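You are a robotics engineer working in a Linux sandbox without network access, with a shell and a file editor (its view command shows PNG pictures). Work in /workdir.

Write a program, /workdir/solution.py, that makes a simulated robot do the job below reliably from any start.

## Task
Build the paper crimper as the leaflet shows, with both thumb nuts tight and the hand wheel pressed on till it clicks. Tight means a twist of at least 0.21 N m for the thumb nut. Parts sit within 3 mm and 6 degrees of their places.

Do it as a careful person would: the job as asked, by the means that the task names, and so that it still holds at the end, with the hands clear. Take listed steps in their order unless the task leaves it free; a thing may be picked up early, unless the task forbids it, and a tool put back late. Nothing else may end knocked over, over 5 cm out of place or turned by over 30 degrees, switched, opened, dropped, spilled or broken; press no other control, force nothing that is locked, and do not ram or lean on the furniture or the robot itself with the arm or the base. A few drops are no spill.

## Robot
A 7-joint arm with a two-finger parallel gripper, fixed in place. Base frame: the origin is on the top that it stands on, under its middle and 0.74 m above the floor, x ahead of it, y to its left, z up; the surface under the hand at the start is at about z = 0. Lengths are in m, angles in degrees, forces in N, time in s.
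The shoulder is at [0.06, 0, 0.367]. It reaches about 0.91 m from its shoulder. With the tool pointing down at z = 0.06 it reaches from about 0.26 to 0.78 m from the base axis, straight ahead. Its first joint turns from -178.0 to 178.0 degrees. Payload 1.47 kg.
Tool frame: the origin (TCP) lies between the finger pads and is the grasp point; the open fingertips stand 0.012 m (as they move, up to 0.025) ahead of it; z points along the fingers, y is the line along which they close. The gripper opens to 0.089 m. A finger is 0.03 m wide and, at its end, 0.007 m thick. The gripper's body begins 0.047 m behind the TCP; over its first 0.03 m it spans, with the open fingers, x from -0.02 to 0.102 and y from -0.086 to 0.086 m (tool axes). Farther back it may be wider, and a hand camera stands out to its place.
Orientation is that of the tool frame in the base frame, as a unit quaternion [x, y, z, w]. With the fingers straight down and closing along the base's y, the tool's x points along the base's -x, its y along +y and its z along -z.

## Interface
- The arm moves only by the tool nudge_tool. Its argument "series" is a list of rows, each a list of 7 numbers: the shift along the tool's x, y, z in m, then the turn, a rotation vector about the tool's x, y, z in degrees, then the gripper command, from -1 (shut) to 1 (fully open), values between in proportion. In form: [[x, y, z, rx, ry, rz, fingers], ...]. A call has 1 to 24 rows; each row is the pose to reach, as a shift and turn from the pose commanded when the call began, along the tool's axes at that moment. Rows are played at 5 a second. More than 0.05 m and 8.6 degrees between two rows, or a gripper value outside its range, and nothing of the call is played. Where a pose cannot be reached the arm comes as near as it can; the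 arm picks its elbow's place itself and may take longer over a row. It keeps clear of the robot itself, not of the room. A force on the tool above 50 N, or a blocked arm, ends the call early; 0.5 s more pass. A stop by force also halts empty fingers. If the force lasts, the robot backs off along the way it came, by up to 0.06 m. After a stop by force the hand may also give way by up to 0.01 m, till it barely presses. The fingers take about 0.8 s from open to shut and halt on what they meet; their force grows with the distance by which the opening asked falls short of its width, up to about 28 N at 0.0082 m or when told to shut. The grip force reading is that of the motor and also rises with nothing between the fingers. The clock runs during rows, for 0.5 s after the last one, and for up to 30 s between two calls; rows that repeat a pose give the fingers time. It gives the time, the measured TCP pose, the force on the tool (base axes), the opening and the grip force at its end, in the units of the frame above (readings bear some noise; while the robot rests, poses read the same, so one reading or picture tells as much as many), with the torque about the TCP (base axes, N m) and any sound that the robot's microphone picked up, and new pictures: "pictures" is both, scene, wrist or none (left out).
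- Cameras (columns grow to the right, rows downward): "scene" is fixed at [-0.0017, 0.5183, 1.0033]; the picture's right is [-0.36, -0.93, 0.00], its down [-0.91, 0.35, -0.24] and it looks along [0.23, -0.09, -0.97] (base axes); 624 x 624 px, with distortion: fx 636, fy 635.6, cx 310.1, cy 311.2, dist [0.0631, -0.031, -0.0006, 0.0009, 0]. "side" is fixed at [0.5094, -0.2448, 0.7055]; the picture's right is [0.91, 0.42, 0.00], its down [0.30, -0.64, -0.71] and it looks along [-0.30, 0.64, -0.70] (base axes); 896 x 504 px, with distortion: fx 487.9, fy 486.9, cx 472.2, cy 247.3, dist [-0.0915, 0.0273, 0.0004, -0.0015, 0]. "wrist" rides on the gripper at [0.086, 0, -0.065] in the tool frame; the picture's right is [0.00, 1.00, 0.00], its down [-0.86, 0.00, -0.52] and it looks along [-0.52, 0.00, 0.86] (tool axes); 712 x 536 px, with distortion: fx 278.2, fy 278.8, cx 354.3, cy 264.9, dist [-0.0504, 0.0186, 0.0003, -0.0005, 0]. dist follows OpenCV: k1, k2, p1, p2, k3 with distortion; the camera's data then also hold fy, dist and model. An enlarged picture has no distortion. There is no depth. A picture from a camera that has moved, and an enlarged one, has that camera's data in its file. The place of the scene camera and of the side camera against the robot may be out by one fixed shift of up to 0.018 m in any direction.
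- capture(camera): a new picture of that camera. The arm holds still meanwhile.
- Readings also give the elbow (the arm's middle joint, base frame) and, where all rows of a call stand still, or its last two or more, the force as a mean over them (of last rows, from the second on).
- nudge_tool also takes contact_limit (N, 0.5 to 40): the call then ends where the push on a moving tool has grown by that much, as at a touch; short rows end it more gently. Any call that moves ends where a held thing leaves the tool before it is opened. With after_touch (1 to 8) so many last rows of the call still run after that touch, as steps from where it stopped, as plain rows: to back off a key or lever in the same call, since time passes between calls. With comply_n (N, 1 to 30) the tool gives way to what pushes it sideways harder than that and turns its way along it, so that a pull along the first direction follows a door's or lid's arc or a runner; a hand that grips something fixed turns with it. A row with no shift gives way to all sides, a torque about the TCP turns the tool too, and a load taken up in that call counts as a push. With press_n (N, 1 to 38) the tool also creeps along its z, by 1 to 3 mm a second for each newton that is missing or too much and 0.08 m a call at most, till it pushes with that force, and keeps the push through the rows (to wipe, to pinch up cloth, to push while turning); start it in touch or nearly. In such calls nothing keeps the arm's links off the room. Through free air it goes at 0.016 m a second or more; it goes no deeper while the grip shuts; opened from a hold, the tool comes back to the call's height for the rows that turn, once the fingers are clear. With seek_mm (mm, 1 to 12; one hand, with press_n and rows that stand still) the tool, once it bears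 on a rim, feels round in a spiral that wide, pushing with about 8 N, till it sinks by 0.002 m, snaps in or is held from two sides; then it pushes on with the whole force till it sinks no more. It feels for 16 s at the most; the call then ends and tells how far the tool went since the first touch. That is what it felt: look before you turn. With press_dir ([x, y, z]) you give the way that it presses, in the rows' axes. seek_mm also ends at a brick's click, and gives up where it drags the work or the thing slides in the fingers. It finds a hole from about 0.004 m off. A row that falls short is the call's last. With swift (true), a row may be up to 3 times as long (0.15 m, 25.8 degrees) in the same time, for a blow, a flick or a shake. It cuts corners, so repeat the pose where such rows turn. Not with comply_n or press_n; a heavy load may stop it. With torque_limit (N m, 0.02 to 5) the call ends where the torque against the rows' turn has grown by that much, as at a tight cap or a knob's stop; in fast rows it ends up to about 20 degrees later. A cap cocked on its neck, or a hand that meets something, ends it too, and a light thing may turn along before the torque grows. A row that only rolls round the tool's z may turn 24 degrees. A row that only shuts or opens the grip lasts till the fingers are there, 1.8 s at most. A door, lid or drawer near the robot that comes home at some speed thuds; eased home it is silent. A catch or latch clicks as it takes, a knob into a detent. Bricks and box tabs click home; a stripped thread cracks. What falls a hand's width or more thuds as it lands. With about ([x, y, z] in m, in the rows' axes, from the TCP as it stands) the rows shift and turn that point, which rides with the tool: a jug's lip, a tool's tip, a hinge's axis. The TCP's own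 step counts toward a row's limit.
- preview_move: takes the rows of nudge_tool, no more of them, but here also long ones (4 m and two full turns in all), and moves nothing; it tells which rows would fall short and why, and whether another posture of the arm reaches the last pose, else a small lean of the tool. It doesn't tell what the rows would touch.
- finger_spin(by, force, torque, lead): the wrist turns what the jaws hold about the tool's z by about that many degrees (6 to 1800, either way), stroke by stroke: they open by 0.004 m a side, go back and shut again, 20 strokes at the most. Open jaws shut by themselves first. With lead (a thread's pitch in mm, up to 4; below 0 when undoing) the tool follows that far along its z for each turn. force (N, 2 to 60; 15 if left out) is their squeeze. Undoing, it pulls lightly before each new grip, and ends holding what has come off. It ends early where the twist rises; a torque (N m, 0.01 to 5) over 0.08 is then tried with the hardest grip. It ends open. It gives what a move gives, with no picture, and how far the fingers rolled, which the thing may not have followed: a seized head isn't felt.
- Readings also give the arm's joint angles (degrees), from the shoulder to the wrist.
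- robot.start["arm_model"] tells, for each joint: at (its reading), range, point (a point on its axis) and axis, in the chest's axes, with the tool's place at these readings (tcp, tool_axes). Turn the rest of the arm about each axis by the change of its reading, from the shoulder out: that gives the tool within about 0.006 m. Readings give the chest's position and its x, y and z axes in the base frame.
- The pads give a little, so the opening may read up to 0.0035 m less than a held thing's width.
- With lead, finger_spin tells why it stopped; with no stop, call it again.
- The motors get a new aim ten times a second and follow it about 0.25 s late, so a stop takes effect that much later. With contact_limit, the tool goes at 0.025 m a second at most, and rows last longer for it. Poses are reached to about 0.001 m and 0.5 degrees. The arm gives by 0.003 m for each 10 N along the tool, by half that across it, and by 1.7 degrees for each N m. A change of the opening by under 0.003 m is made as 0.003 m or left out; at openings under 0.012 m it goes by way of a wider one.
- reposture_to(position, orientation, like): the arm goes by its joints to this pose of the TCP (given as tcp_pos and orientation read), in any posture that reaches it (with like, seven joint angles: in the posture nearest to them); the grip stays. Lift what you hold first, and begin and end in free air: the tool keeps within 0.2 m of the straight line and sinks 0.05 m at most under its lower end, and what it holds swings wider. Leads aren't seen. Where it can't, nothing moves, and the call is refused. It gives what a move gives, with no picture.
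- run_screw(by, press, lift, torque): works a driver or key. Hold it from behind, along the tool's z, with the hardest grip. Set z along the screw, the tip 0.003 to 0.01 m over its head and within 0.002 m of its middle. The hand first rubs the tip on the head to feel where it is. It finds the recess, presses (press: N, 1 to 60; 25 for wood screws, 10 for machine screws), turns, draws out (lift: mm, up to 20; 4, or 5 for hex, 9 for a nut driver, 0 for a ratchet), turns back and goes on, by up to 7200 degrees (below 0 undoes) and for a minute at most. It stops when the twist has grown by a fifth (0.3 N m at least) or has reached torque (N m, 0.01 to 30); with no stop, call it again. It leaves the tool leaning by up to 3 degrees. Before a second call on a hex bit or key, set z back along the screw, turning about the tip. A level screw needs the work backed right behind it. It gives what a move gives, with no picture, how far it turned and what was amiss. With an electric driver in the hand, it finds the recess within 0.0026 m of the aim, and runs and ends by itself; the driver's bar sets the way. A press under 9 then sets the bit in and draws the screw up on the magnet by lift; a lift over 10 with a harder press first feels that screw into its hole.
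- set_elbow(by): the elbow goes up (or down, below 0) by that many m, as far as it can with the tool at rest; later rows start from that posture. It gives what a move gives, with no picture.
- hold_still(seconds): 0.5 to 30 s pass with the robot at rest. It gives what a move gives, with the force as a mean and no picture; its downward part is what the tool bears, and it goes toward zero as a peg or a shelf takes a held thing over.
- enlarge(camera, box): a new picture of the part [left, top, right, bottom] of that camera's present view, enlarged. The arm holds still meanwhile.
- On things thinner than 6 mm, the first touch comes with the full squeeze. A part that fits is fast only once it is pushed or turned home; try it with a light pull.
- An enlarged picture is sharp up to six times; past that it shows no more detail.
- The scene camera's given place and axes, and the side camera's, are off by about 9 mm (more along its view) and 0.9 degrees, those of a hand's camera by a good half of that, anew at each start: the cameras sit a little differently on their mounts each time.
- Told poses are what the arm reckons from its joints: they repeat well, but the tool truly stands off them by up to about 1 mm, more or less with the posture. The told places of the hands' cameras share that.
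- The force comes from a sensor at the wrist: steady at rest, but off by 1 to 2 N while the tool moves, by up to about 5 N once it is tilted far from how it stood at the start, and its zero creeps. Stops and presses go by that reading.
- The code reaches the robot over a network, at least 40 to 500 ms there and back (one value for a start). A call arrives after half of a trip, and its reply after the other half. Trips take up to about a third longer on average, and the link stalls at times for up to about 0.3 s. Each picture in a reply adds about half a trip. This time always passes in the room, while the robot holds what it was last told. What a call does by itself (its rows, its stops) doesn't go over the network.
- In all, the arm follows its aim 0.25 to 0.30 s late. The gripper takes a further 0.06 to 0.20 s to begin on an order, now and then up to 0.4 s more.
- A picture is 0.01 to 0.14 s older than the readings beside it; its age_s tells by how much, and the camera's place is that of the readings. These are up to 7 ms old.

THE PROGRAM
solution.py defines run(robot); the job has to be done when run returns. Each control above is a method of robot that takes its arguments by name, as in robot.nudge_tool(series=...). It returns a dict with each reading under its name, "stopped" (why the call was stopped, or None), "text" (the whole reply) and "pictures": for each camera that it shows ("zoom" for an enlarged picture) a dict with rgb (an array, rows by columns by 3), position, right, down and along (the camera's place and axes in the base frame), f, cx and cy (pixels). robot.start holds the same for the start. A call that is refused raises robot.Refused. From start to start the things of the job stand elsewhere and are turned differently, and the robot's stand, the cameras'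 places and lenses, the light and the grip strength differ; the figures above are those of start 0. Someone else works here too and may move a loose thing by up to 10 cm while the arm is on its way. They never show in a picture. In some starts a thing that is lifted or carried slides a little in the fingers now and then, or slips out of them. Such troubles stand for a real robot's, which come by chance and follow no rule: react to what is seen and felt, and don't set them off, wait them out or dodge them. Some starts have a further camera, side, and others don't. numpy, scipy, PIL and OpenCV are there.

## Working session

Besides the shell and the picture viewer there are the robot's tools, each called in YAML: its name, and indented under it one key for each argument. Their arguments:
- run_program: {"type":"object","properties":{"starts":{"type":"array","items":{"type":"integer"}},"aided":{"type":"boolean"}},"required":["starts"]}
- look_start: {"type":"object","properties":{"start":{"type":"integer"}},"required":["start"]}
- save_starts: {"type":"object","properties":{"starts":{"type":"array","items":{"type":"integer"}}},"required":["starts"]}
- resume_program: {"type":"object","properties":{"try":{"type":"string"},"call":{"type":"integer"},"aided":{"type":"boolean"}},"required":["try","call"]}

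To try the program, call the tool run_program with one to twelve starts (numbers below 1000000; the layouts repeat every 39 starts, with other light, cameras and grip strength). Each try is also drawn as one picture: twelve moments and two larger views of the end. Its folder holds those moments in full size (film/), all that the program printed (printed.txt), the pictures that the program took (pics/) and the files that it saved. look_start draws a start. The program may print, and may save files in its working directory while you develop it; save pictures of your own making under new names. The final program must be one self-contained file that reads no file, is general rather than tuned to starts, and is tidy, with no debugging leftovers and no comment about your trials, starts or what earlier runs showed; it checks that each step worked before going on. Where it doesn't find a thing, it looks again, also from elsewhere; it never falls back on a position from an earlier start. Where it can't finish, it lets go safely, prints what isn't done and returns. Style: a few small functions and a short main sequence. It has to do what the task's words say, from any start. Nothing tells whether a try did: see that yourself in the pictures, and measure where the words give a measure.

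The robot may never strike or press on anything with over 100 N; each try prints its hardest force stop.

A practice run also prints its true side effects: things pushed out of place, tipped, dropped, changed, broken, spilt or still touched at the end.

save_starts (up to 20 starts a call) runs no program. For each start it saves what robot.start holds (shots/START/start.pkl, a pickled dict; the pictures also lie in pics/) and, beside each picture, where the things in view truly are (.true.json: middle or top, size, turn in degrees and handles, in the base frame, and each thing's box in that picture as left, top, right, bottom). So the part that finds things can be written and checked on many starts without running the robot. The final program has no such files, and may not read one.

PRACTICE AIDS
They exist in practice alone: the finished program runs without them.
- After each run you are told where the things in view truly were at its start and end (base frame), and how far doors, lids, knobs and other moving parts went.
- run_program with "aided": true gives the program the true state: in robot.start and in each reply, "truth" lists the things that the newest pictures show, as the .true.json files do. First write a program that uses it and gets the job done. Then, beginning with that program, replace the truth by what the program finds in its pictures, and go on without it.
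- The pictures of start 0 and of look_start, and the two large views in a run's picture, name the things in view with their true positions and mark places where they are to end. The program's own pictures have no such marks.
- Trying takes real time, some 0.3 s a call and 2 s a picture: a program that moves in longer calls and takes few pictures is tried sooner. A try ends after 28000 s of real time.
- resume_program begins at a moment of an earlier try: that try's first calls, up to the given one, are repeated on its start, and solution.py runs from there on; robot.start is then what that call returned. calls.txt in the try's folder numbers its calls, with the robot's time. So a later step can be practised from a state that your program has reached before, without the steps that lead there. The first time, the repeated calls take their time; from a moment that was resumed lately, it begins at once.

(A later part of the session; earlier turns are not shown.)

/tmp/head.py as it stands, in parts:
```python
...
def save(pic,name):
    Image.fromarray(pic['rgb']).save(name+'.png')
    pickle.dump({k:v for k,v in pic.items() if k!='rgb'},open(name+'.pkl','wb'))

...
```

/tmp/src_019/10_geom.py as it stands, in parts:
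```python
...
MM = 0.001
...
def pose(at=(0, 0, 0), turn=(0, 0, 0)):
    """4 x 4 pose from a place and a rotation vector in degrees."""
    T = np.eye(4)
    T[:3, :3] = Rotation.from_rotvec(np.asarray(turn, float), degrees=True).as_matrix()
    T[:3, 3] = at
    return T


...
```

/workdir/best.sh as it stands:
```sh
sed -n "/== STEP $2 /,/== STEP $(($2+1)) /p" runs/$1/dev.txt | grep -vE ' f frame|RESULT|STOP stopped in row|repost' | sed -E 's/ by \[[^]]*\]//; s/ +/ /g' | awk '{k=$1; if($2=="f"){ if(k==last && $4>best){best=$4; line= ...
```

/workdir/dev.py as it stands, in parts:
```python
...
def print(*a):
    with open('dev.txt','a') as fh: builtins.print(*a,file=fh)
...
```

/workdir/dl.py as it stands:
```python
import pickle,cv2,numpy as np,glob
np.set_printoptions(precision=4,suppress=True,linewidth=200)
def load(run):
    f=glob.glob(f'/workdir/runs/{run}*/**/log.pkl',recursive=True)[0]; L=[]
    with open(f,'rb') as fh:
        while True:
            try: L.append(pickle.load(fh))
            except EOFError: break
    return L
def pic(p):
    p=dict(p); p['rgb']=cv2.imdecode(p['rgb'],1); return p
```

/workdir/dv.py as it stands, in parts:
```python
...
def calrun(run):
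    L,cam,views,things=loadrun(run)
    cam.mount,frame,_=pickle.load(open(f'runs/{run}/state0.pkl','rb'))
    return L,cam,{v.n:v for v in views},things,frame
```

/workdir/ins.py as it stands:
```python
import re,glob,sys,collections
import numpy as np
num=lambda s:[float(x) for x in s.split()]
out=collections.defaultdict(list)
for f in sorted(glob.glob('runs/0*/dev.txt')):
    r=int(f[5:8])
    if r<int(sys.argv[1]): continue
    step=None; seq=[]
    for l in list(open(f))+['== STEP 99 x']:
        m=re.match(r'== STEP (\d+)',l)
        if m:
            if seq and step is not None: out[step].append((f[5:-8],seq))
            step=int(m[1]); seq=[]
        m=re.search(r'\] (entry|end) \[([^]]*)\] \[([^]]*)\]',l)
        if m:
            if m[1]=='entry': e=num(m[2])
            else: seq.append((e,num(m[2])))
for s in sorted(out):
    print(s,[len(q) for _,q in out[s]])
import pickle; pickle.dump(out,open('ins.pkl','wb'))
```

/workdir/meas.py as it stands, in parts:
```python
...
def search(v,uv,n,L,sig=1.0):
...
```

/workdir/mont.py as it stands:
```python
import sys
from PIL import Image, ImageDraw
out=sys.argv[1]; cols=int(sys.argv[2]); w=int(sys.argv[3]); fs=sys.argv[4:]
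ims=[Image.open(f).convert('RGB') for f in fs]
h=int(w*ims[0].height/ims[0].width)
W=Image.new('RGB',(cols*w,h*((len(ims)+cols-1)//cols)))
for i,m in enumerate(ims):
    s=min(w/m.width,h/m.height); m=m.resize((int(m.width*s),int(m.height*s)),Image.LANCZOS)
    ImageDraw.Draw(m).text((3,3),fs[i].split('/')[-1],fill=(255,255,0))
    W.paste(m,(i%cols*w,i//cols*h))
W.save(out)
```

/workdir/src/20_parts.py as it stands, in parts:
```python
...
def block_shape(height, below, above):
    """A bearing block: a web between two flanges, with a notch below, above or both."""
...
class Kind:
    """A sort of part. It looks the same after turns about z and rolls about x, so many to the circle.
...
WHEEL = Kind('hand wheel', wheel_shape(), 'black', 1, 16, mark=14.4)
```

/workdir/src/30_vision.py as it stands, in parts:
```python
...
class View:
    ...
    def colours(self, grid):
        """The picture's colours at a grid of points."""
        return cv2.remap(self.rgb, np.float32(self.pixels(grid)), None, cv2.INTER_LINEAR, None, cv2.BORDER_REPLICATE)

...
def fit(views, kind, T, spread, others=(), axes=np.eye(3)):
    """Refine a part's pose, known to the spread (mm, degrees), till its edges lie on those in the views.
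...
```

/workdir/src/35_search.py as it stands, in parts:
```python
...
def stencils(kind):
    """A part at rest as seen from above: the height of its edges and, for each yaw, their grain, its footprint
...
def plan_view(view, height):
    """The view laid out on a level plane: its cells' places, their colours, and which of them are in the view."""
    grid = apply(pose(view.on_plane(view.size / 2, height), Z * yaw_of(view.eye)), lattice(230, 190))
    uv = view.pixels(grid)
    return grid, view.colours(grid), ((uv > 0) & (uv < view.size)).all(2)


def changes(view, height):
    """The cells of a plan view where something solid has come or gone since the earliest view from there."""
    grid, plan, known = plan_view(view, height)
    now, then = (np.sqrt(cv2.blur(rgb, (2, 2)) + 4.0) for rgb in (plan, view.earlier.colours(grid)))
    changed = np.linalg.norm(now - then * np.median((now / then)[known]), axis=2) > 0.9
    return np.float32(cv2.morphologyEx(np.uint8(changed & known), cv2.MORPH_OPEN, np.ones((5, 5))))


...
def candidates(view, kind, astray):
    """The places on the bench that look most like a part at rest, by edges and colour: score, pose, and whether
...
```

```bash
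cd /workdir && python ins.py 17 >/dev/null; python - <<'E'
import pickle,numpy as np
np.set_printoptions(precision=2,suppress=True)
o=pickle.load(open('/workdir/ins.pkl','rb'))
for s in sorted(o):
    ok=np.array([q[-1][1] for n,q in o[s]]); en=np.array([q[-1][0] for n,q in o[s]])
    bad=np.array([d for n,q in o[s] for e,d in q[:-1]]).reshape(-1,3)
    print(s,len(ok),'end',ok.mean(0),ok.std(0),'entry',en.mean(0)[:2],'bad',len(bad),bad.mean(0) if len(bad) else '')
E
grep -h 'RESULT black' runs/01[789]*/dev.txt runs/020*/dev.txt | awk '$(NF-1)>0.8' | sed -E 's/ +/ /g' | cut -c14-75 | head -30 | paste - - 
```

```text
0 16 end [0.02 0.31 0.83] [0.24 0.29 0.36] entry [-0.01 -0.03] bad 2 [-0.4   0.42 70.64]
1 16 end [0.19 0.07 0.41] [0.21 0.27 0.41] entry [-0.08  0.22] bad 5 [ 0.62 -0.32 70.65]
2 16 end [ 0.07  0.15 -0.13] [0.33 0.21 0.27] entry [ 0.08 -0.02] bad 5 [ 0.52 -0.28  6.69]
3 16 end [-0.13  0.41  1.02] [0.23 0.19 0.23] entry [0.06 0.23] bad 3 [-0.46  0.52 54.68]
4 15 end [0.04 0.22 0.68] [0.21 0.2  0.31] entry [ 0.03 -0.07] bad 6 [ 0.29 -0.16 54.77]
5 14 end [ 0.03  0.1  -0.07] [0.36 0.32 0.34] entry [0.06 0.01] bad 0 
6 14 end [-0.09 -0.53  0.04] [0.14 0.58 0.29] entry [ 0.07 -0.46] bad 38 [-0.15  0.21 17.93]
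7 12 end [ 0.03 -0.23  0.11] [0.22 0.33 0.25] entry [-0.1   0.12] bad 14 [ 0.39 -0.28 17.3 ]
8 11 end [-0.05  0.26  0.74] [0.25 0.31 0.36] entry [-0.05 -0.06] bad 0 
9 11 end [0.37 0.03 0.59] [0.23 0.3  0.49] entry [-0.5  -0.11] bad 1 [0.31 0.19 1.54]
10 10 end [-0.42  0.1   0.27] [0.42 0.26 0.2 ] entry [0.21 0.02] bad 0 
11 10 end [ 0.03 -0.32  8.48] [0.14 0.35 0.3 ] entry [-0.  -0.1] bad 2 [-0.29  0.33 12.62]
12 9 end [ 0.22 -0.33  8.24] [0.24 0.37 0.33] entry [ 0.25 -0.27] bad 0 
13 4 end [12.29  0.06  0.24] [2.66 0.17 0.39] entry [23.1   0.06] bad 4 [19.17 -0.02  0.15]
keeper [ 0.27 -0.34 -0.51] [-0.31 0.17 0.2 ] 1.0	keeper [ 0.36 -0.56 -0.14] [0.03 0.1 0.05] 0.99 0.359375
keeper [ 0.3 0.04 -0.28] [-0.16 -0.02 -0.02] 1.0 0.28148148148	keeper [ 0.19 -0.81 -0.03] [-0.17 0.03 -0.28] 0.94 0.372093023
keeper [ 0.23 -0.42 -0.49] [-0.64 0.04 0.44] 0.93 0.256	keeper [-0.18 -0.75 -0.15] [-0.09 -0.41 0.35] 0.91 0.272727272
keeper [ 0.33 -0.02 -0.4 ] [0.13 0.17 0.09] 1.0 0.446280991735	keeper [-0.14 -0.11 -0.45] [-0.31 0.06 -0.31] 1.0 0.3014705882
keeper [ 0.11 0.13 -0.06] [ 0.12 -0.04 -0.03] 0.99 0.344	keeper [ 0.26 -0.08 -0.25] [-0.26 -0.14 0.12] 0.99 0.241935483
keeper [-0.25 0. -0.38] [ 0.07 -0.09 -0.31] 0.95 0.32258064516	keeper [-0.1 -0.49 -0.33] [ 0.04 -0.16 0.11] 0.97 0.3114754098
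keeper [-0.15 0.03 -0.24] [-0.34 -0.04 -0.06] 1.0 0.21875	keeper [-0.15 -0.83 -0.1 ] [ 0.11 -0.13 -0.22] 0.93 0.39830508
keeper [-0.25 -0.5 -0.59] [-0.1 -0.22 -0.09] 0.89 0.2416666666	
```

```bash
cd /workdir && python mont.py /tmp/a.png 2 700 runs/020_start84/fit448keeper.jpg runs/020_start84/fit448frame.jpg runs/020_start84/fit445keeper.jpg runs/020_start84/fit438keeper.jpg
```

```text
(no output)
```

View /tmp/a.png

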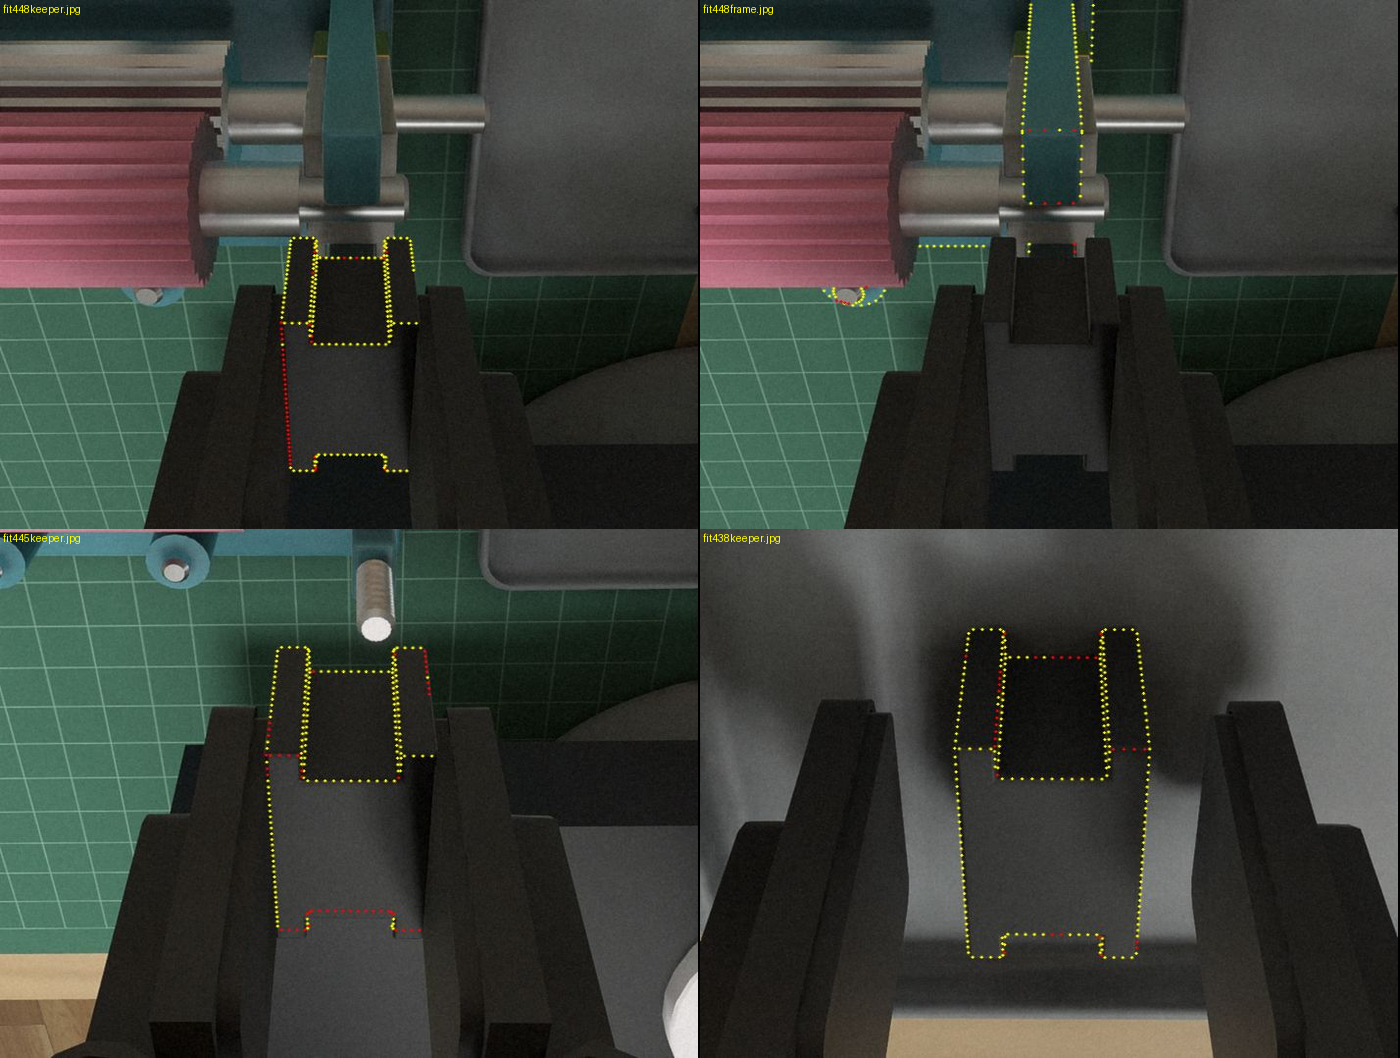

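```bash
cd /workdir && cat > ins2.py <<'E'
import re,glob,sys,collections
import numpy as np
np.set_printoptions(precision=2,suppress=True,linewidth=200)
num=lambda s:np.array([float(x) for x in s.split()])
out=collections.defaultdict(list)
for f in sorted(glob.glob('runs/0*/dev.txt')):
    if int(f[5:8])<int(sys.argv[1]): continue
    txt=open(f).read().split('== STEP ')[1:]
    for t in txt:
        s=int(t.split()[0]); name=t.split()[2]
        if 'MISHAP' in t or 'RESULT' not in t: continue
        L=t.split('\n'); tot=np.zeros(6); seen=False; pend=None; end=None; first=None
        for l in L:
            if ' f frame' in l: seen=True; continue
            m=re.search(r'\[(\d+)\] f \w+ ([\d.]+) by \[([^]]*)\]',l)
            if m and seen:
                if pend is None: pend=(float(m[2]),num(m[3]))
                else:
                    sh,d=(float(m[2]),num(m[3])) if float(m[2])>pend[0]+0.08 else pend
                    if sh>0.45: tot+=d
                    pend=None
            m=re.search(r'\] end \[([^]]*)\]',l)
            if m: end=(num(m[1]),tot.copy())
        if end: out[s].append(np.r_[end[0],end[1]])
for s in sorted(out):
    a=np.array(out[s]); print(s,len(a),'end',a[:,:3].mean(0),a[:,:3].std(0),'corr',a[:,3:].mean(0),a[:,3:].std(0))
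    if s in (0,1,3,4,6,7): print('     Y without',(a[:,1]-a[:,3]).mean().round(2),(a[:,1]-a[:,3]).std().round(2))
E
python ins2.py 18
```

```text
0 12 end [0.1  0.23 0.8 ] [0.15 0.28 0.39] corr [-0.02  0.03 -0.03  0.09  0.33  0.  ] [0.27 0.19 0.71 0.2  0.34 0.16]
     Y without 0.25 0.23
1 9 end [0.17 0.16 0.52] [0.21 0.31 0.5 ] corr [-0.13 -0.04  0.11  0.21 -0.14 -0.01] [0.21 0.18 0.69 0.2  0.37 0.16]
     Y without 0.3 0.23
2 10 end [ 0.23  0.19 -0.17] [0.26 0.18 0.22] corr [ 0.21  0.02 -0.15  0.01 -0.21  0.  ] [0.23 0.15 0.22 0.03 0.57 0.13]
3 12 end [-0.09  0.39  0.95] [0.23 0.18 0.22] corr [ 0.04 -0.03  0.14 -0.04 -0.26 -0.01] [0.34 0.14 0.78 0.36 0.23 0.18]
     Y without 0.35 0.43
4 8 end [0.07 0.29 0.73] [0.22 0.15 0.39] corr [-0.2  -0.05  0.96 -0.05  0.49 -0.26] [0.37 0.13 1.63 0.22 0.25 0.11]
     Y without 0.48 0.35
5 10 end [ 0.06  0.15 -0.01] [0.42 0.35 0.35] corr [ 0.24 -0.17 -0.07  0.03  0.01 -0.04] [0.19 0.21 0.2  0.05 0.41 0.15]
6 10 end [-0.1  -0.5   0.04] [0.11 0.67 0.25] corr [-0.48 -0.09  0.5  -0.15 -0.08 -0.02] [0.27 0.18 0.86 0.14 0.07 0.15]
     Y without -0.02 0.65
7 7 end [ 0.07 -0.26 -0.  ] [0.19 0.19 0.22] corr [-0.61 -0.06  0.76 -0.09  0.26  0.09] [0.3  0.2  1.01 0.16 0.49 0.2 ]
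     Y without 0.36 0.34
8 8 end [-0.08  0.25  0.76] [0.24 0.25 0.4 ] corr [-0.06 -0.03  0.98 -0.46  0.44 -0.08] [0.35 0.14 2.21 0.25 0.77 0.1 ]
9 7 end [0.44 0.06 0.55] [0.17 0.27 0.49] corr [-0.89 -0.11  2.36  0.21 -0.76 -0.01] [1.12 0.06 2.89 0.41 1.07 0.24]
10 6 end [-0.39  0.2   0.28] [0.24 0.25 0.1 ] corr [ 0.13 -0.12  1.58  0.17  0.13  0.05] [0.05 0.15 3.72 0.09 0.11 0.17]
11 6 end [ 0.06 -0.4   8.33] [0.08 0.41 0.26] corr [-0.17 -0.07 -0.05 -0.17 -0.03  0.03] [0.47 0.15 0.32 0.14 0.34 0.07]
12 5 end [ 0.16 -0.32  8.35] [0.31 0.41 0.3 ] corr [-0.18 -0.1   0.   -0.08 -0.1   0.04] [0.59 0.14 0.3  0.12 0.09 0.05]
13 1 end [ 9.6   0.22 -0.17] [0. 0. 0.] corr [-0.3 -0.1 -0.7  0.2 -0.6  0. ] [0. 0. 0. 0. 0. 0.]
```

```bash
cd /workdir && cat dv.py; python - <<'E'
import json,glob
t=json.load(open(sorted(glob.glob('/workdir/shots/*/pics/*scene*.true.json'))[0]))
t=t if isinstance(t,list) else list(t.values())[0]
for x in t:
    if 'keeper' in str(x) or 'spacer' in str(x): print(x)
E
```

```text
import os
os.environ["OMP_NUM_THREADS"]=os.environ["OPENBLAS_NUM_THREADS"]="1"
import glob,time,json,sys
for f in sorted(glob.glob('/workdir/src/[1-5]*.py')): exec(open(f).read())
from dl import *
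from PIL import Image
KINDS={k.name:k for k in (FRAME,SADDLE,SPACER,KEEPER,DRIVE,TOP,TABLE,BRIDGE,NUT,WHEEL)}
def toolpose(e):
    T=pose(e['tcp_pos']); T[:3,:3]=Rotation.from_quat(e['orientation']).as_matrix(); return T
def loadrun(run):
    L=load(run); cam=Camera(pic(L[0]['pictures']['wrist']),toolpose(L[0])); views=[]; last=None; things={}
    for e in L:
        if 'tcp_pos' in e: last=e
        th=e.get('truth') or []; th=th if isinstance(th,list) else th['things']
        for t in th:
            if t['name'] in KINDS: things[(t['name'],*t['centre'])]=t
        if 'zoom' in e['pictures']:
            v=View(cam,pic(e['pictures']['zoom']),last['tcp_pos'],last['opening']); v.n=e['n']; views.append(v)
    return L,cam,views,list(things.values())
def tpose(t):
    k=KINDS[t['name']]; yaw=t['yaw']+(90 if k in (DRIVE,TOP,WHEEL) else 0)
    return k,pose(t['centre'],Z*yaw)@pose(-(k.corners.mean(0))+(Z*.001 if k is FRAME else 0))
def calrun(run):
    L,cam,views,things=loadrun(run)
    cam.mount,frame,_=pickle.load(open(f'runs/{run}/state0.pkl','rb'))
    return L,cam,{v.n:v for v in views},things,frameTraceback (most recent call last):
  File "<stdin>", line 4, in <module>
TypeError: 'float' object is not iterable
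```

```bash
cd /workdir && cat > t_k.py <<'E'
from dv import *
import re
np.set_printoptions(precision=2,suppress=True,linewidth=200)
res={}
for run in ['019_start47','019_start53','020_start89','020_start86','018_start53','020_start84']:
    txt=open(f'runs/{run}/dev.txt').read()
    L,cam,V,things,frame=calrun(run)
    if run=='019_start47': print([t for t in things if 'keeper' in t['name']][:1])
    for s in (6,):
        t=txt.split(f'== STEP {s} ')[1].split('== STEP')[0]
        ks=re.findall(r'\[(\d+)\] f keeper ([\d.]+) by .* at \[([^]]*)\] ([-\d.]+)',t.split(' f frame')[0])
        n2=int(ks[-1][0]); n1=int(ks[-3][0]); T=pose(np.array([float(x) for x in ks[-1][2].split()])*MM,Z*float(ks[-1][3]))
        row=[]
        for h in (18.2,18.6,19):
            k=Kind('k',block_shape(h,True,False),'black',2)
            a,sa=fit([V[n2]],k,T,[3,3,3,.2,.2,2]); b,sb=fit([V[n1],V[n2]],k,T,[3,3,3,.2,.2,2])
            row.append(f'{h}: z1 {a[2,3]*1000:.2f} s {sa:.2f} z2 {b[2,3]*1000:.2f} s {sb:.2f}')
        print(run,' | '.join(row))
E
timeout 300 python t_k.py
```

```text
(no output)
```

```bash
cd /workdir && sed -i "s/\['019_start47','019_start53','020_start89','020_start86','018_start53','020_start84'\]/sys.argv[1:]/" t_k.py; cat dl.py; for r in 019_start53 020_start89 020_start86; do timeout 170 python -u t_k.py $r; echo rc $?; done
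```

```text
import pickle,cv2,numpy as np,glob
np.set_printoptions(precision=4,suppress=True,linewidth=200)
def load(run):
    f=glob.glob(f'/workdir/runs/{run}*/**/log.pkl',recursive=True)[0]; L=[]
    with open(f,'rb') as fh:
        while True:
            try: L.append(pickle.load(fh))
            except EOFError: break
    return L
def pic(p):
    p=dict(p); p['rgb']=cv2.imdecode(p['rgb'],1); return p
019_start53 18.2: z1 4.51 s 0.87 z2 5.27 s 0.84 | 18.6: z1 4.20 s 0.91 z2 4.95 s 0.94 | 19: z1 3.88 s 0.97 z2 4.48 s 0.94
rc 0
020_start89 18.2: z1 5.44 s 0.85 z2 6.51 s 0.84 | 18.6: z1 5.04 s 0.82 z2 5.94 s 0.96 | 19: z1 4.83 s 0.96 z2 5.38 s 0.96
rc 0
020_start86 18.2: z1 4.17 s 0.89 z2 4.49 s 0.87 | 18.6: z1 3.86 s 0.84 z2 4.11 s 0.96 | 19: z1 3.58 s 0.96 z2 3.72 s 0.96
rc 0
```

```bash
cd /workdir && sed -n '/== STEP 7 /,$p' runs/020_start84/dev.txt | grep -E 'TURN|MISHAP|STOP|DROP|Stopped' | sed -E 's/ +/ /g' | cut -c1-170 | head -30; ls runs/020_start84/fit*keeper.jpg | tail -22 | tr '\n' ' '; cat drop.py | head -50
```

```text
DROP black keeper [0.21 0.42 0.14]
MISHAP it slipped out of the fingers
TURN black keeper [0.24 0.4 0.01] [1. 0. 0.]
 [604] nudge_tool STOP stopped in row 14: the f [-0.1, 0.5, 1.0] [-0.06, -0.12, 0.03]
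MISHAP the fingers met something
TURN black keeper [0.24 0.4 0.01] [1. 0. 0.01]
 [634] nudge_tool STOP stopped in row 14: the f [-0.7, 0.4, 0.8] [-0.02, -0.17, 0.02]
MISHAP the fingers met something
TURN black keeper [0.24 0.4 0.01] [ 1. 0. -0.]
 [664] nudge_tool STOP stopped in row 14: the f [-1.1, -0.3, 0.8] [-0.02, -0.14, 0.01]
MISHAP the fingers met something
TURN black keeper [0.24 0.4 0.01] [1. 0.01 0.01]
 [694] nudge_tool STOP stopped in row 14: the f [-0.5, 0.0, 0.5] [0.0, -0.12, 0.03]
MISHAP the fingers met something
TURN black keeper [0.24 0.4 0.01] [1. 0. 0.01]
 [724] nudge_tool STOP stopped in row 14: the f [-0.3, -0.1, 0.8] [-0.01, -0.1, 0.02]
MISHAP the fingers met something
Stopped: with the black keeper, the fingers met something. Not fitted: black keeper.
runs/020_start84/fit563keeper.jpg runs/020_start84/fit566keeper.jpg runs/020_start84/fit584keeper.jpg runs/020_start84/fit588keeper.jpg runs/020_start84/fit595keeper.jpg runs/020_start84/fit602keeper.jpg runs/020_start84/fit614keeper.jpg runs/020_start84/fit618keeper.jpg runs/020_start84/fit625keeper.jpg runs/020_start84/fit632keeper.jpg runs/020_start84/fit644keeper.jpg runs/020_start84/fit648keeper.jpg runs/020_start84/fit655keeper.jpg runs/020_start84/fit662keeper.jpg runs/020_start84/fit674keeper.jpg runs/020_start84/fit678keeper.jpg runs/020_start84/fit685keeper.jpg runs/020_start84/fit692keeper.jpg runs/020_start84/fit704keeper.jpg runs/020_start84/fit708keeper.jpg runs/020_start84/fit715keeper.jpg runs/020_start84/fit722keeper.jpg 

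# ---- dev: provoked drops
SCEN={}
def scen(robot): return SCEN.get(round(robot.start['tcp_pos'][0],4),{})
def provoke(bench,step,sc):
    arm=bench.arm; rng=DEV.setdefault('rng',np.random.default_rng(sc.get('seed',0)))
    goal=raised(arm.tool,rng.uniform(*sc.get('up',(0,0.12))))
    if sc.get('tilt'): goal=goal@pose(turn=[rng.uniform(-1,1)*15,rng.uniform(0.85,1)*sc['tilt'],0])
    arm.move(goal)
    if sc.get('along'):
        a,b=to_polar(overhead(arm.tool)),to_polar(overhead(tool_at(bench,step,0.03))); arm.move(overhead(arm.tool)); arm.move(from_polar(*(a+(b-a)*rng.uniform(*sc['along']))))
    print('DROP',step.kind.name,arm.tool[:3,3]); load=arm.load
    arm.set_fingers(arm.opening+8*MM); arm.load=load; arm.asked=0; arm.play([arm.tool]*8); print('not dropped')
_fetch=fetch
def fetch(bench,step):
    _fetch(bench,step); sc=DEV['sc']; i=STEPS.index(step)
    if i in sc.get('steps',()) and i not in DEV.setdefault('dropped',set()):
        DEV['dropped'].add(i); provoke(bench,step,dict(sc,**sc['steps'][i]))
_turn_over=turn_over
def turn_over(bench,kind,T):
    print('TURN',kind.name,T[:3,3],T[2,:3]); _turn_over(bench,kind,T)
_job=run
def run(robot):
    DEV['sc']=sc=scen(robot)
    del STEPS[sc.get('until',14):]
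    return _job(robot)
```

```bash
cd /workdir && python mont.py /tmp/a.png 2 600 runs/020_start84/fit588keeper.jpg runs/020_start84/fit602keeper.jpg runs/020_start84/fit595keeper.jpg runs/020_start84/fit614keeper.jpg; python - <<'E'
from dl import *
L=load('020_start84')
for e in L:
    if e['n'] in (602,603,604) and 'tcp_pos' in e: print(e['n'],e['call'],e['tcp_pos'],e['orientation'],e['opening'],e['stopped'], len(e['args'].get('series',[])))
E
```

```text
603 nudge_tool [0.2341, 0.3911, 0.0802] [0.936, 0.353, 0.002, 0.0] 0.046 None 3
604 nudge_tool [0.2339, 0.3904, 0.0354] [0.936, 0.353, 0.002, 0.0] 0.046 stopped in row 14: the force on the tool changed by as much as was asked; the commanded pose now lies on the row's line, as far along as the tool got 14
```

View /tmp/a.png

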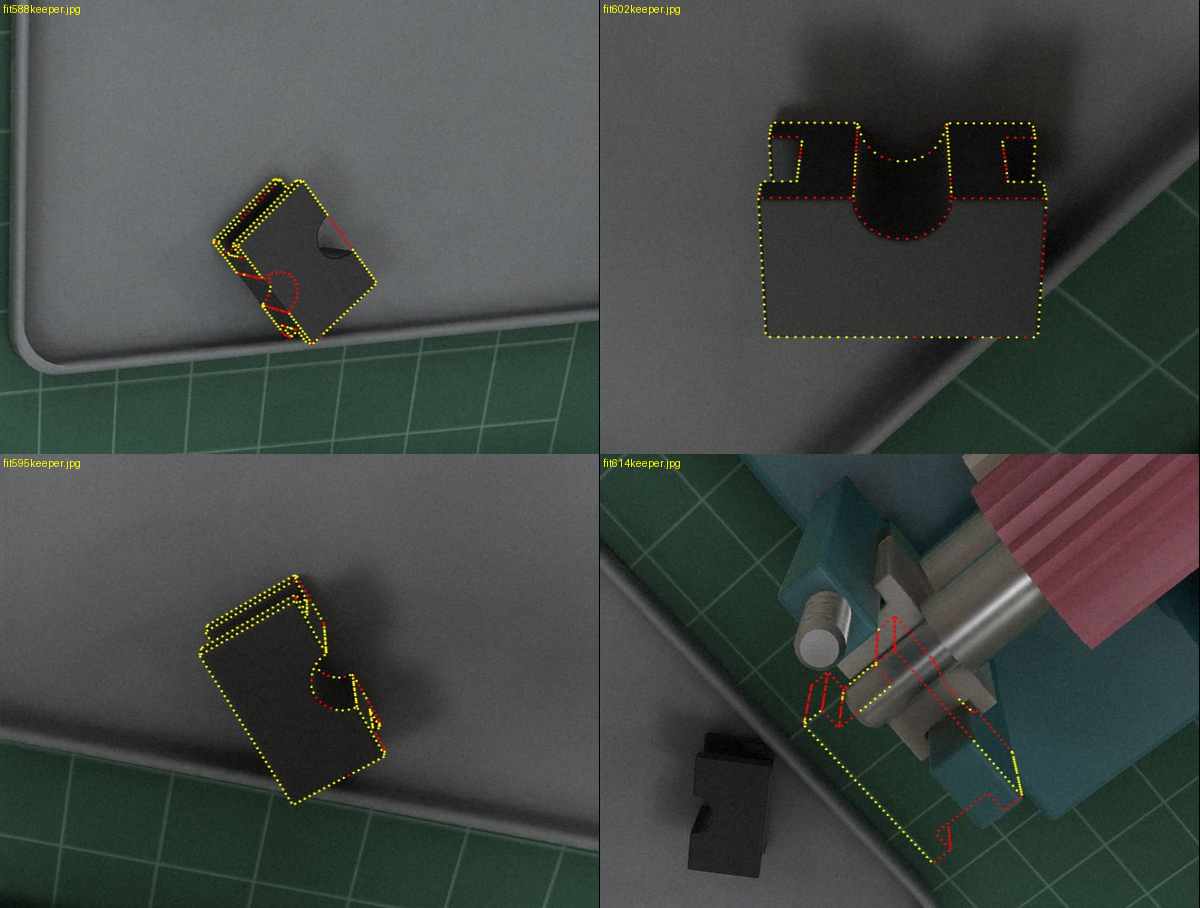

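```bash
cd /workdir && sed -n '/== STEP 13 /,$p' runs/020_start86/dev.txt | grep -E 'TURN|MISHAP|STOP|DROP|Stopped|repost' | sed -E 's/ +/ /g' | cut -c1-110 | head -50; sh best.sh 020_start86 13 60
```

```text
 [541] repost t=10.8 [ 16. -25. -1. 141. -0. 65. 0.] [ 0.1 -0.3 0.6]
DROP hand wheel [ 0.23 -0.27 0.11]
MISHAP it slipped out of the fingers
 [576] repost t=20.8 [-20. -25. -0. 141. -0. 65. 0.] [-0.5 -0.6 0.1]
 [582] repost t=22.4 [ 49. -26. 1. 141. 0. 64. -0.] [-1. -0.7 -0.1]
 [587] repost t=15.2 [ 41. -27. -29. 153. -34. 18. 25.] [-0. 0.4 0.6]
 [593] repost t=22.7 [ 83. -26. 2. 141. 1. 64. -1.] [0.7 0.1 0.1]
 [623] repost t=12.0 [ 82. -25. 2. 141. 1. 65. -1.] [-0.2 0.2 -0.5]
 [629] repost t=22.7 [ 15. -26. 0. 141. 0. 64. 0.] [ 0.2 -0.4 0.1]
 [635] repost t=20.7 [-19. -25. -1. 141. -0. 65. 0.] [ 0.1 -0.3 -0.2]
 [643] repost t=11.4 [ 99. -26. 3. 141. 1. 64. -1.] [-0.2 -0.3 -0.1]
 [673] repost t=12.5 [ 82. -26. 2. 141. 1. 64. -1.] [ 0.1 -0.2 0.1]
 [677] repost t=9.2 [ 49. -26. 1. 141. 1. 64. -1.] [ 0.1 -0.5 -0.1]
 [686] repost t=15.0 [ -9. -26. 27. 154. 32. 18. -24.] [-0. -0.3 0.6]
MISHAP it is nowhere to be seen
 [707] repost t=23.8 [-55. -25. -0. 141. -0. 65. -0.] [-0.3 -0.5 0.3]
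 [711] repost t=9.7 [-80. -23. 25. 157. 14. 45. 45.] [ 0.3 -0.2 0.2]
TURN hand wheel [ 0.23 -0.27 0.02] [ 0.98 -0.18 -0.04]
 [726] nudge_tool STOP stopped in row 2: the fo [1.1, 0.5, 2.7] [-0.02, 0.12, 0.0]
MISHAP the fingers met something
 [751] repost t=20.5 [-19. -25. -0. 141. -0. 65. 0.] [0.4 0.6 0. ]
 [756] repost t=14.7 [-79. -23. 24. 157. 13. 45. 43.] [-0.3 -0. -0.3]
TURN hand wheel [ 0.23 -0.27 0.02] [ 0.98 -0.19 -0.04]
 [772] nudge_tool STOP stopped in row 12: the f [0.7, -0.2, 0.7] [0.04, 0.1, 0.0]
MISHAP the fingers met something
 [790] repost t=22.9 [-19. -25. -1. 141. -0. 65. 0.] [-0.1 -0.5 -0.3]
 [796] repost t=22.3 [-55. -25. -0. 141. -0. 65. 0.] [-0.7 0. -0.2]
 [800] repost t=10.5 [-83. -24. 28. 157. 15. 45. 50.] [-0.2 -0.5 0. ]
TURN hand wheel [ 0.23 -0.27 0.02] [ 0.98 -0.04 0.19]
 [815] nudge_tool STOP stopped in row 12: the f [0.3, -0.6, 0.9] [0.08, 0.05, 0.0]
MISHAP the fingers met something
 [833] repost t=22.1 [-19. -25. -1. 141. -0. 65. 0.] [ 0. -0.3 0.2]
 [838] repost t=15.2 [-84. -24. 28. 157. 16. 45. 51.] [-1. -0.4 -0.1]
TURN hand wheel [ 0.23 -0.27 0.02] [0.98 0.15 0.1 ]
 [853] nudge_tool STOP stopped in row 14: the f [0.8, -0.4, 2.4] [0.02, 0.12, 0.02]
MISHAP the fingers did not close on it
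Stopped: with the hand wheel, the fingers did not close on it. Not fitted: hand wheel.
== STEP 13 hand wheel after call 540 t=1317.5; [544] 0.91 at [ 235.5 -263.3 29. ] -136.2; [547] 0.99 at [ 236. -262.1 28.9] -136.5; [550] 0.71 at [ 235.9 -262.2 29.4] -136.2;DROP hand wheel [ 0.23 -0.27 0.11];MISHAP it slipped out of the fingers; [568] 0.39 at [325.5 -8.9 51.5] -131.3; [573] 0.45 at [ 233. -286.7 30.5] 114.5; [574] 0.41 at [412. 52.9 29. ] -136.4; [575] 0.44 at [415.7 14.2 19.8] 143.3; [579] 0.54 at [365.7 31.3 30.4] 31.0; [580] 0.45 at [ 237.8 -265.6 29.9] -163.5; [581] 0.57 at [417.3 13.4 27.3] 49.0; [585] 0.47 at [420.9 141.3 30.1] 139.3; [586] 0.55 at [450. 130. 26.] -161.8; [590] 0.72 at [470.1 94. 33.3] -128.6; [591] 0.59 at [605.1 76.4 27.5] -135.8; [592] 0.33 at [603.2 113.4 26.4] 45.0; [626] 0.50 at [347.5 128.1 31.5] 42.8; [627] 0.43 at [368.5 148.8 30.5] -123.1; [628] 0.48 at [331.2 100.8 29.6] -145.9; [632] 0.36 at [ 250.3 -245.8 20.4] 34.9; [633] 0.73 at [484.1 91.4 28.6] -38.9; [634] 0.38 at [141.8 -96.3 33.3] 138.2; [638] 0.50 at [380.7 34.5 17.7] 180.0; [642] 0.42 at [ 238.4 -283.1 27.6] -46.1; [676] 0.52 at [329.1 98.5 30. ] 44.1; [680] 0.27 at [ 303.4 -112.7 37.5] 156.3; [684] 0.33 at [257.7 -2.3 25.5] -160.1; [685] 0.38 at [140.3 -96.2 31.5] -43.1; [689] 0.59 at [605.6 75.4 25.5] -136.0; [690] 0.29 at [604.9 130.3 27.5] -45.4;MISHAP it is nowhere to be seen; [699] 0.41 at [325.9 -8.8 52.6] -133.0; [704] 0.71 at [417. 142. 29.4] 52.7; [705] 0.56 at [348.1 126.9 30.4] 43.9; [706] 0.52 at [368.7 148.3 30.2] 47.4; [710] 0.81 at [ 227. -272.6 19.4] -137.1; [717] 0.94 at [ 227.2 -272.5 19.3] 45.2;TURN hand wheel [ 0.23 -0.27 0.02] [ 0.98 -0.18 -0.04]; [724] 0.91 at [ 227.3 -272.2 19.2] 44.4;MISHAP the fingers met something; [736] 0.36 at [325.3 -8.9 52. ]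 -131.4; [741] 0.54 at [413.6 143.6 32.2] 49.8; [742] 0.49 at [350.5 120.2 35. ] 36.9; [743] 0.52 at [329. 97.5 29.6] 45.7; [748] 0.39 at [ 245.6 -300.7 26.6] 44.6; [749] 0.45 at [413.5 51.6 27.5] 2.8; [750] 0.46 at [400. -8.8 22.8] 52.4; [754] 0.65 at [365.9 29.6 30.4] 32.4; [755] 0.82 at [ 227.5 -272.3 20.7] -136.8; [762] 0.94 at [ 227.2 -272.5 19.6] 45.3;TURN hand wheel [ 0.23 -0.27 0.02] [ 0.98 -0.19 -0.04]; [770] 0.94 at [ 227.2 -272.1 19.3] 44.2;MISHAP the fingers met something; [782] 0.41 at [325.7 -9.4 52.1] -131.9; [787] 0.71 at [423.1 137.1 42.8] 53.1; [788] 0.54 at [350. 125.1 30.4] -136.5; [789] 0.54 at [334.5 104.4 28.4] 38.8; [793] 0.51 at [380.5 35.1 16.3] 154.6;
```

```bash
cd /workdir && sh best.sh 020_start47 7 70
```

```text
== STEP 7 black keeper after call 288 t=548.1; [293] 0.97 at [503.4 218.6 3.6] 45.1; [296] 0.99 at [501.6 219.8 2.9] -134.7; [299] 0.12 at [500.5 222.5 3.3] -134.3;MISHAP it is not where it was seen; [309] 0.41 at [446.7 141.4 96.5] 51.0; [313] 0.67 at [345.7 -2.9 22.8] -45.0; [320] 0.81 at [329.6 -11. 7.7] 124.2;TURN black keeper [ 0.33 -0.01 0.01] [-0.97 0.23 0.04]; [327] 0.00 at [329.6 -11. 7.7] 124.2;MISHAP it is not where it was seen; [337] 0.44 at [446.2 143.6 87.8] 52.6; [341] 0.95 at [570.4 193.8 4.3] 45.5; [348] 0.92 at [568.4 194.7 4. ] 45.4; [352] 0.99 at [568.2 194.6 3.2] -134.5; [355] 0.99 at [567.8 194.9 3.4] -134.6;DROP black keeper [0.57 0.2 0.11]; [359] NOTE heard: thud;MISHAP it slipped out of the fingers; [373] 0.50 at [448.6 139.8 97.5] 51.4; [377] 0.64 at [582.5 192.1 22.3] 145.1; [384] 1.00 at [580. 177.9 19.3] -138.6;TURN black keeper [0.58 0.18 0.02] [ 0. 1. -0.01]; [391] 0.93 at [579.6 178.6 18.4] -139.1; [394] 0.99 at [579.7 178.7 19.6] -139.1; [412] 0.96 at [366.8 305.8 13.8] 9.3; [419] 0.94 at [365.1 307.1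 16.2] 9.2;TURN black keeper [0.37 0.31 0.02] [ 0. 1. -0.01]; [423] 1.00 at [365. 307.3 15.3] 9.4; [426] 0.94 at [365. 307.6 15.6] 9.3; [444] 0.89 at [368.8 296.4 -5.7] -170.0; [451] 0.97 at [367.3 297.4 -0. ] -169.8; [455] 0.99 at [367.3 297.4 -0.8] 10.5; [458] 0.99 at [366.9 297.2 -0.8] 10.5; [465] 0.97 at [448.9 141.5 186. ] 52.0; [468] 0.93 at [448.3 140.9 119.1] 51.2; [469] entry [ 0.64 -0.27 23.02] [-0.14 -0.41 -0. ] [-0.2, -1.0, -0.2] 0.0187; [470] end [ 0.7 -0.55 18.12] [-0.22 -0.19 -0. ] [-0.9, -1.6, 0.0] 0.0187; [472] entry [ 0.03 0.17 20.11] [ 0.18 0.06 -0. ] [-0.4, -0.7, -0.2] 0.0187; [474] end [0.09 0.17 0.32] [-0.32 -0.23 -0.15] [1.3, -3.5, 1.7] 0.0187; [478] 0.99 at [448.9 141.8 87.1] 51.5;== STEP 8 feed table after call 478 t=960.6;
```

```bash
cd /workdir && R=runs/020_start86; S=runs/020_start47; python mont.py /tmp/a.png 3 480 $R/fit710wheel.jpg $R/fit717wheel.jpg $R/fit724wheel.jpg $R/fit633wheel.jpg $R/fit573wheel.jpg $S/fit299keeper.jpg $S/fit313keeper.jpg $S/fit320keeper.jpg $S/fit341keeper.jpg; python - <<'E'
from dl import *
L=load('020_start86')
for e in L:
    if e['n'] in (725,726,772,815,853,855,856) and 'tcp_pos' in e: print(e['n'],e['call'],e['tcp_pos'],e['orientation'],e['opening'],(e['stopped'] or '')[:20], len(e['args'].get('series',[])))
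E
```

```text
725 nudge_tool [0.2275, -0.2735, 0.0814] [0.878, -0.48, 0.001, 0.004] 0.0673  3
726 nudge_tool [0.2273, -0.2733, 0.0814] [0.878, -0.479, -0.001, 0.004] 0.0667 stopped in row 2: th 15
772 nudge_tool [0.2274, -0.2721, 0.0411] [0.767, -0.642, -0.002, -0.003] 0.0667 stopped in row 12: t 14
815 nudge_tool [0.2278, -0.2724, 0.0419] [0.956, -0.293, -0.002, -0.001] 0.0667 stopped in row 12: t 14
853 nudge_tool [0.2264, -0.2727, 0.0317] [-0.628, 0.778, 0.003, 0.0] 0.066 stopped in row 14: t 14
855 nudge_tool [0.2278, -0.2728, 0.0337] [-0.628, 0.778, 0.003, -0.001] 0.0564  4
856 nudge_tool [0.2278, -0.2727, 0.0338] [-0.627, 0.779, 0.003, 0.0] 0.0651  4
```

View /tmp/a.png

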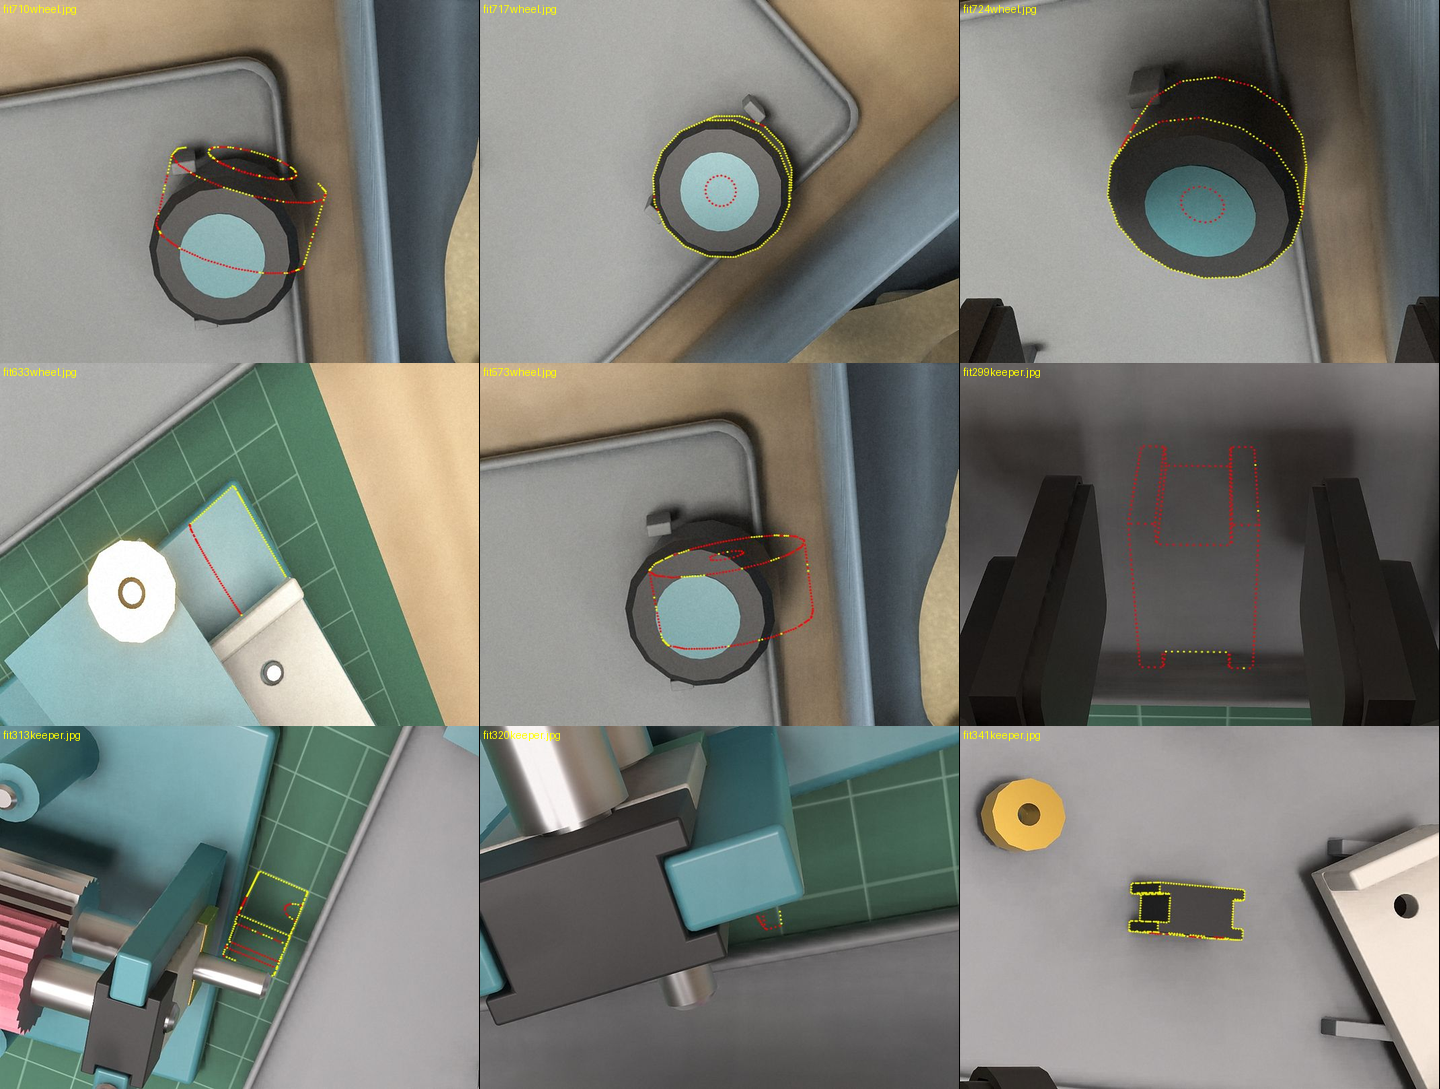

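```bash
cd /workdir && cat > t_n.py <<'E'
from dv import *
run='020_start86'
L,cam,V,things,frame=calrun(run)
big=[n for n in V if [e for e in L if e['n']==n][0]['args']['box']==[110,0,602,325]]
ims=[]
for n in [n for n in big if n>560][:12]:
    v=V[n]; first=[m for m in big if np.allclose(V[m].tool,v.tool,atol=0.02)][0]; v.earlier=V[first]
    c=candidates(v,WHEEL,True)
    near=[(round(float(s),2),T[:2,3].round(3).tolist(),bool(new),i) for i,(s,T,new) in enumerate(c) if np.linalg.norm(T[:2,3]-[.227,-.272])<0.05]
    print(n,first,near)
    if near and len(ims)<6:
        h=stencils(WHEEL)[0]; g,p,k=plan_view(v,h); ch=changes(v,h)
        ims+=[p,v.earlier.colours(g),np.uint8(ch*255)[...,None].repeat(3,2)]
Image.fromarray(np.vstack([np.hstack(ims[i:i+3]) for i in range(0,len(ims),3)])).save('/tmp/a.png')
E
timeout 500 python -u t_n.py
```

```text
562 27 [(2.14, [0.239, -0.291], True, 0)]
572 27 [(2.21, [0.24, -0.291], True, 0)]
578 24 [(1.85, [0.257, -0.257], True, 1)]
584 12 []
589 18 []
595 3 []
598 6 []
601 9 []
604 12 []
607 15 [(2.23, [0.256, -0.235], True, 0)]
610 18 []
613 21 []
```

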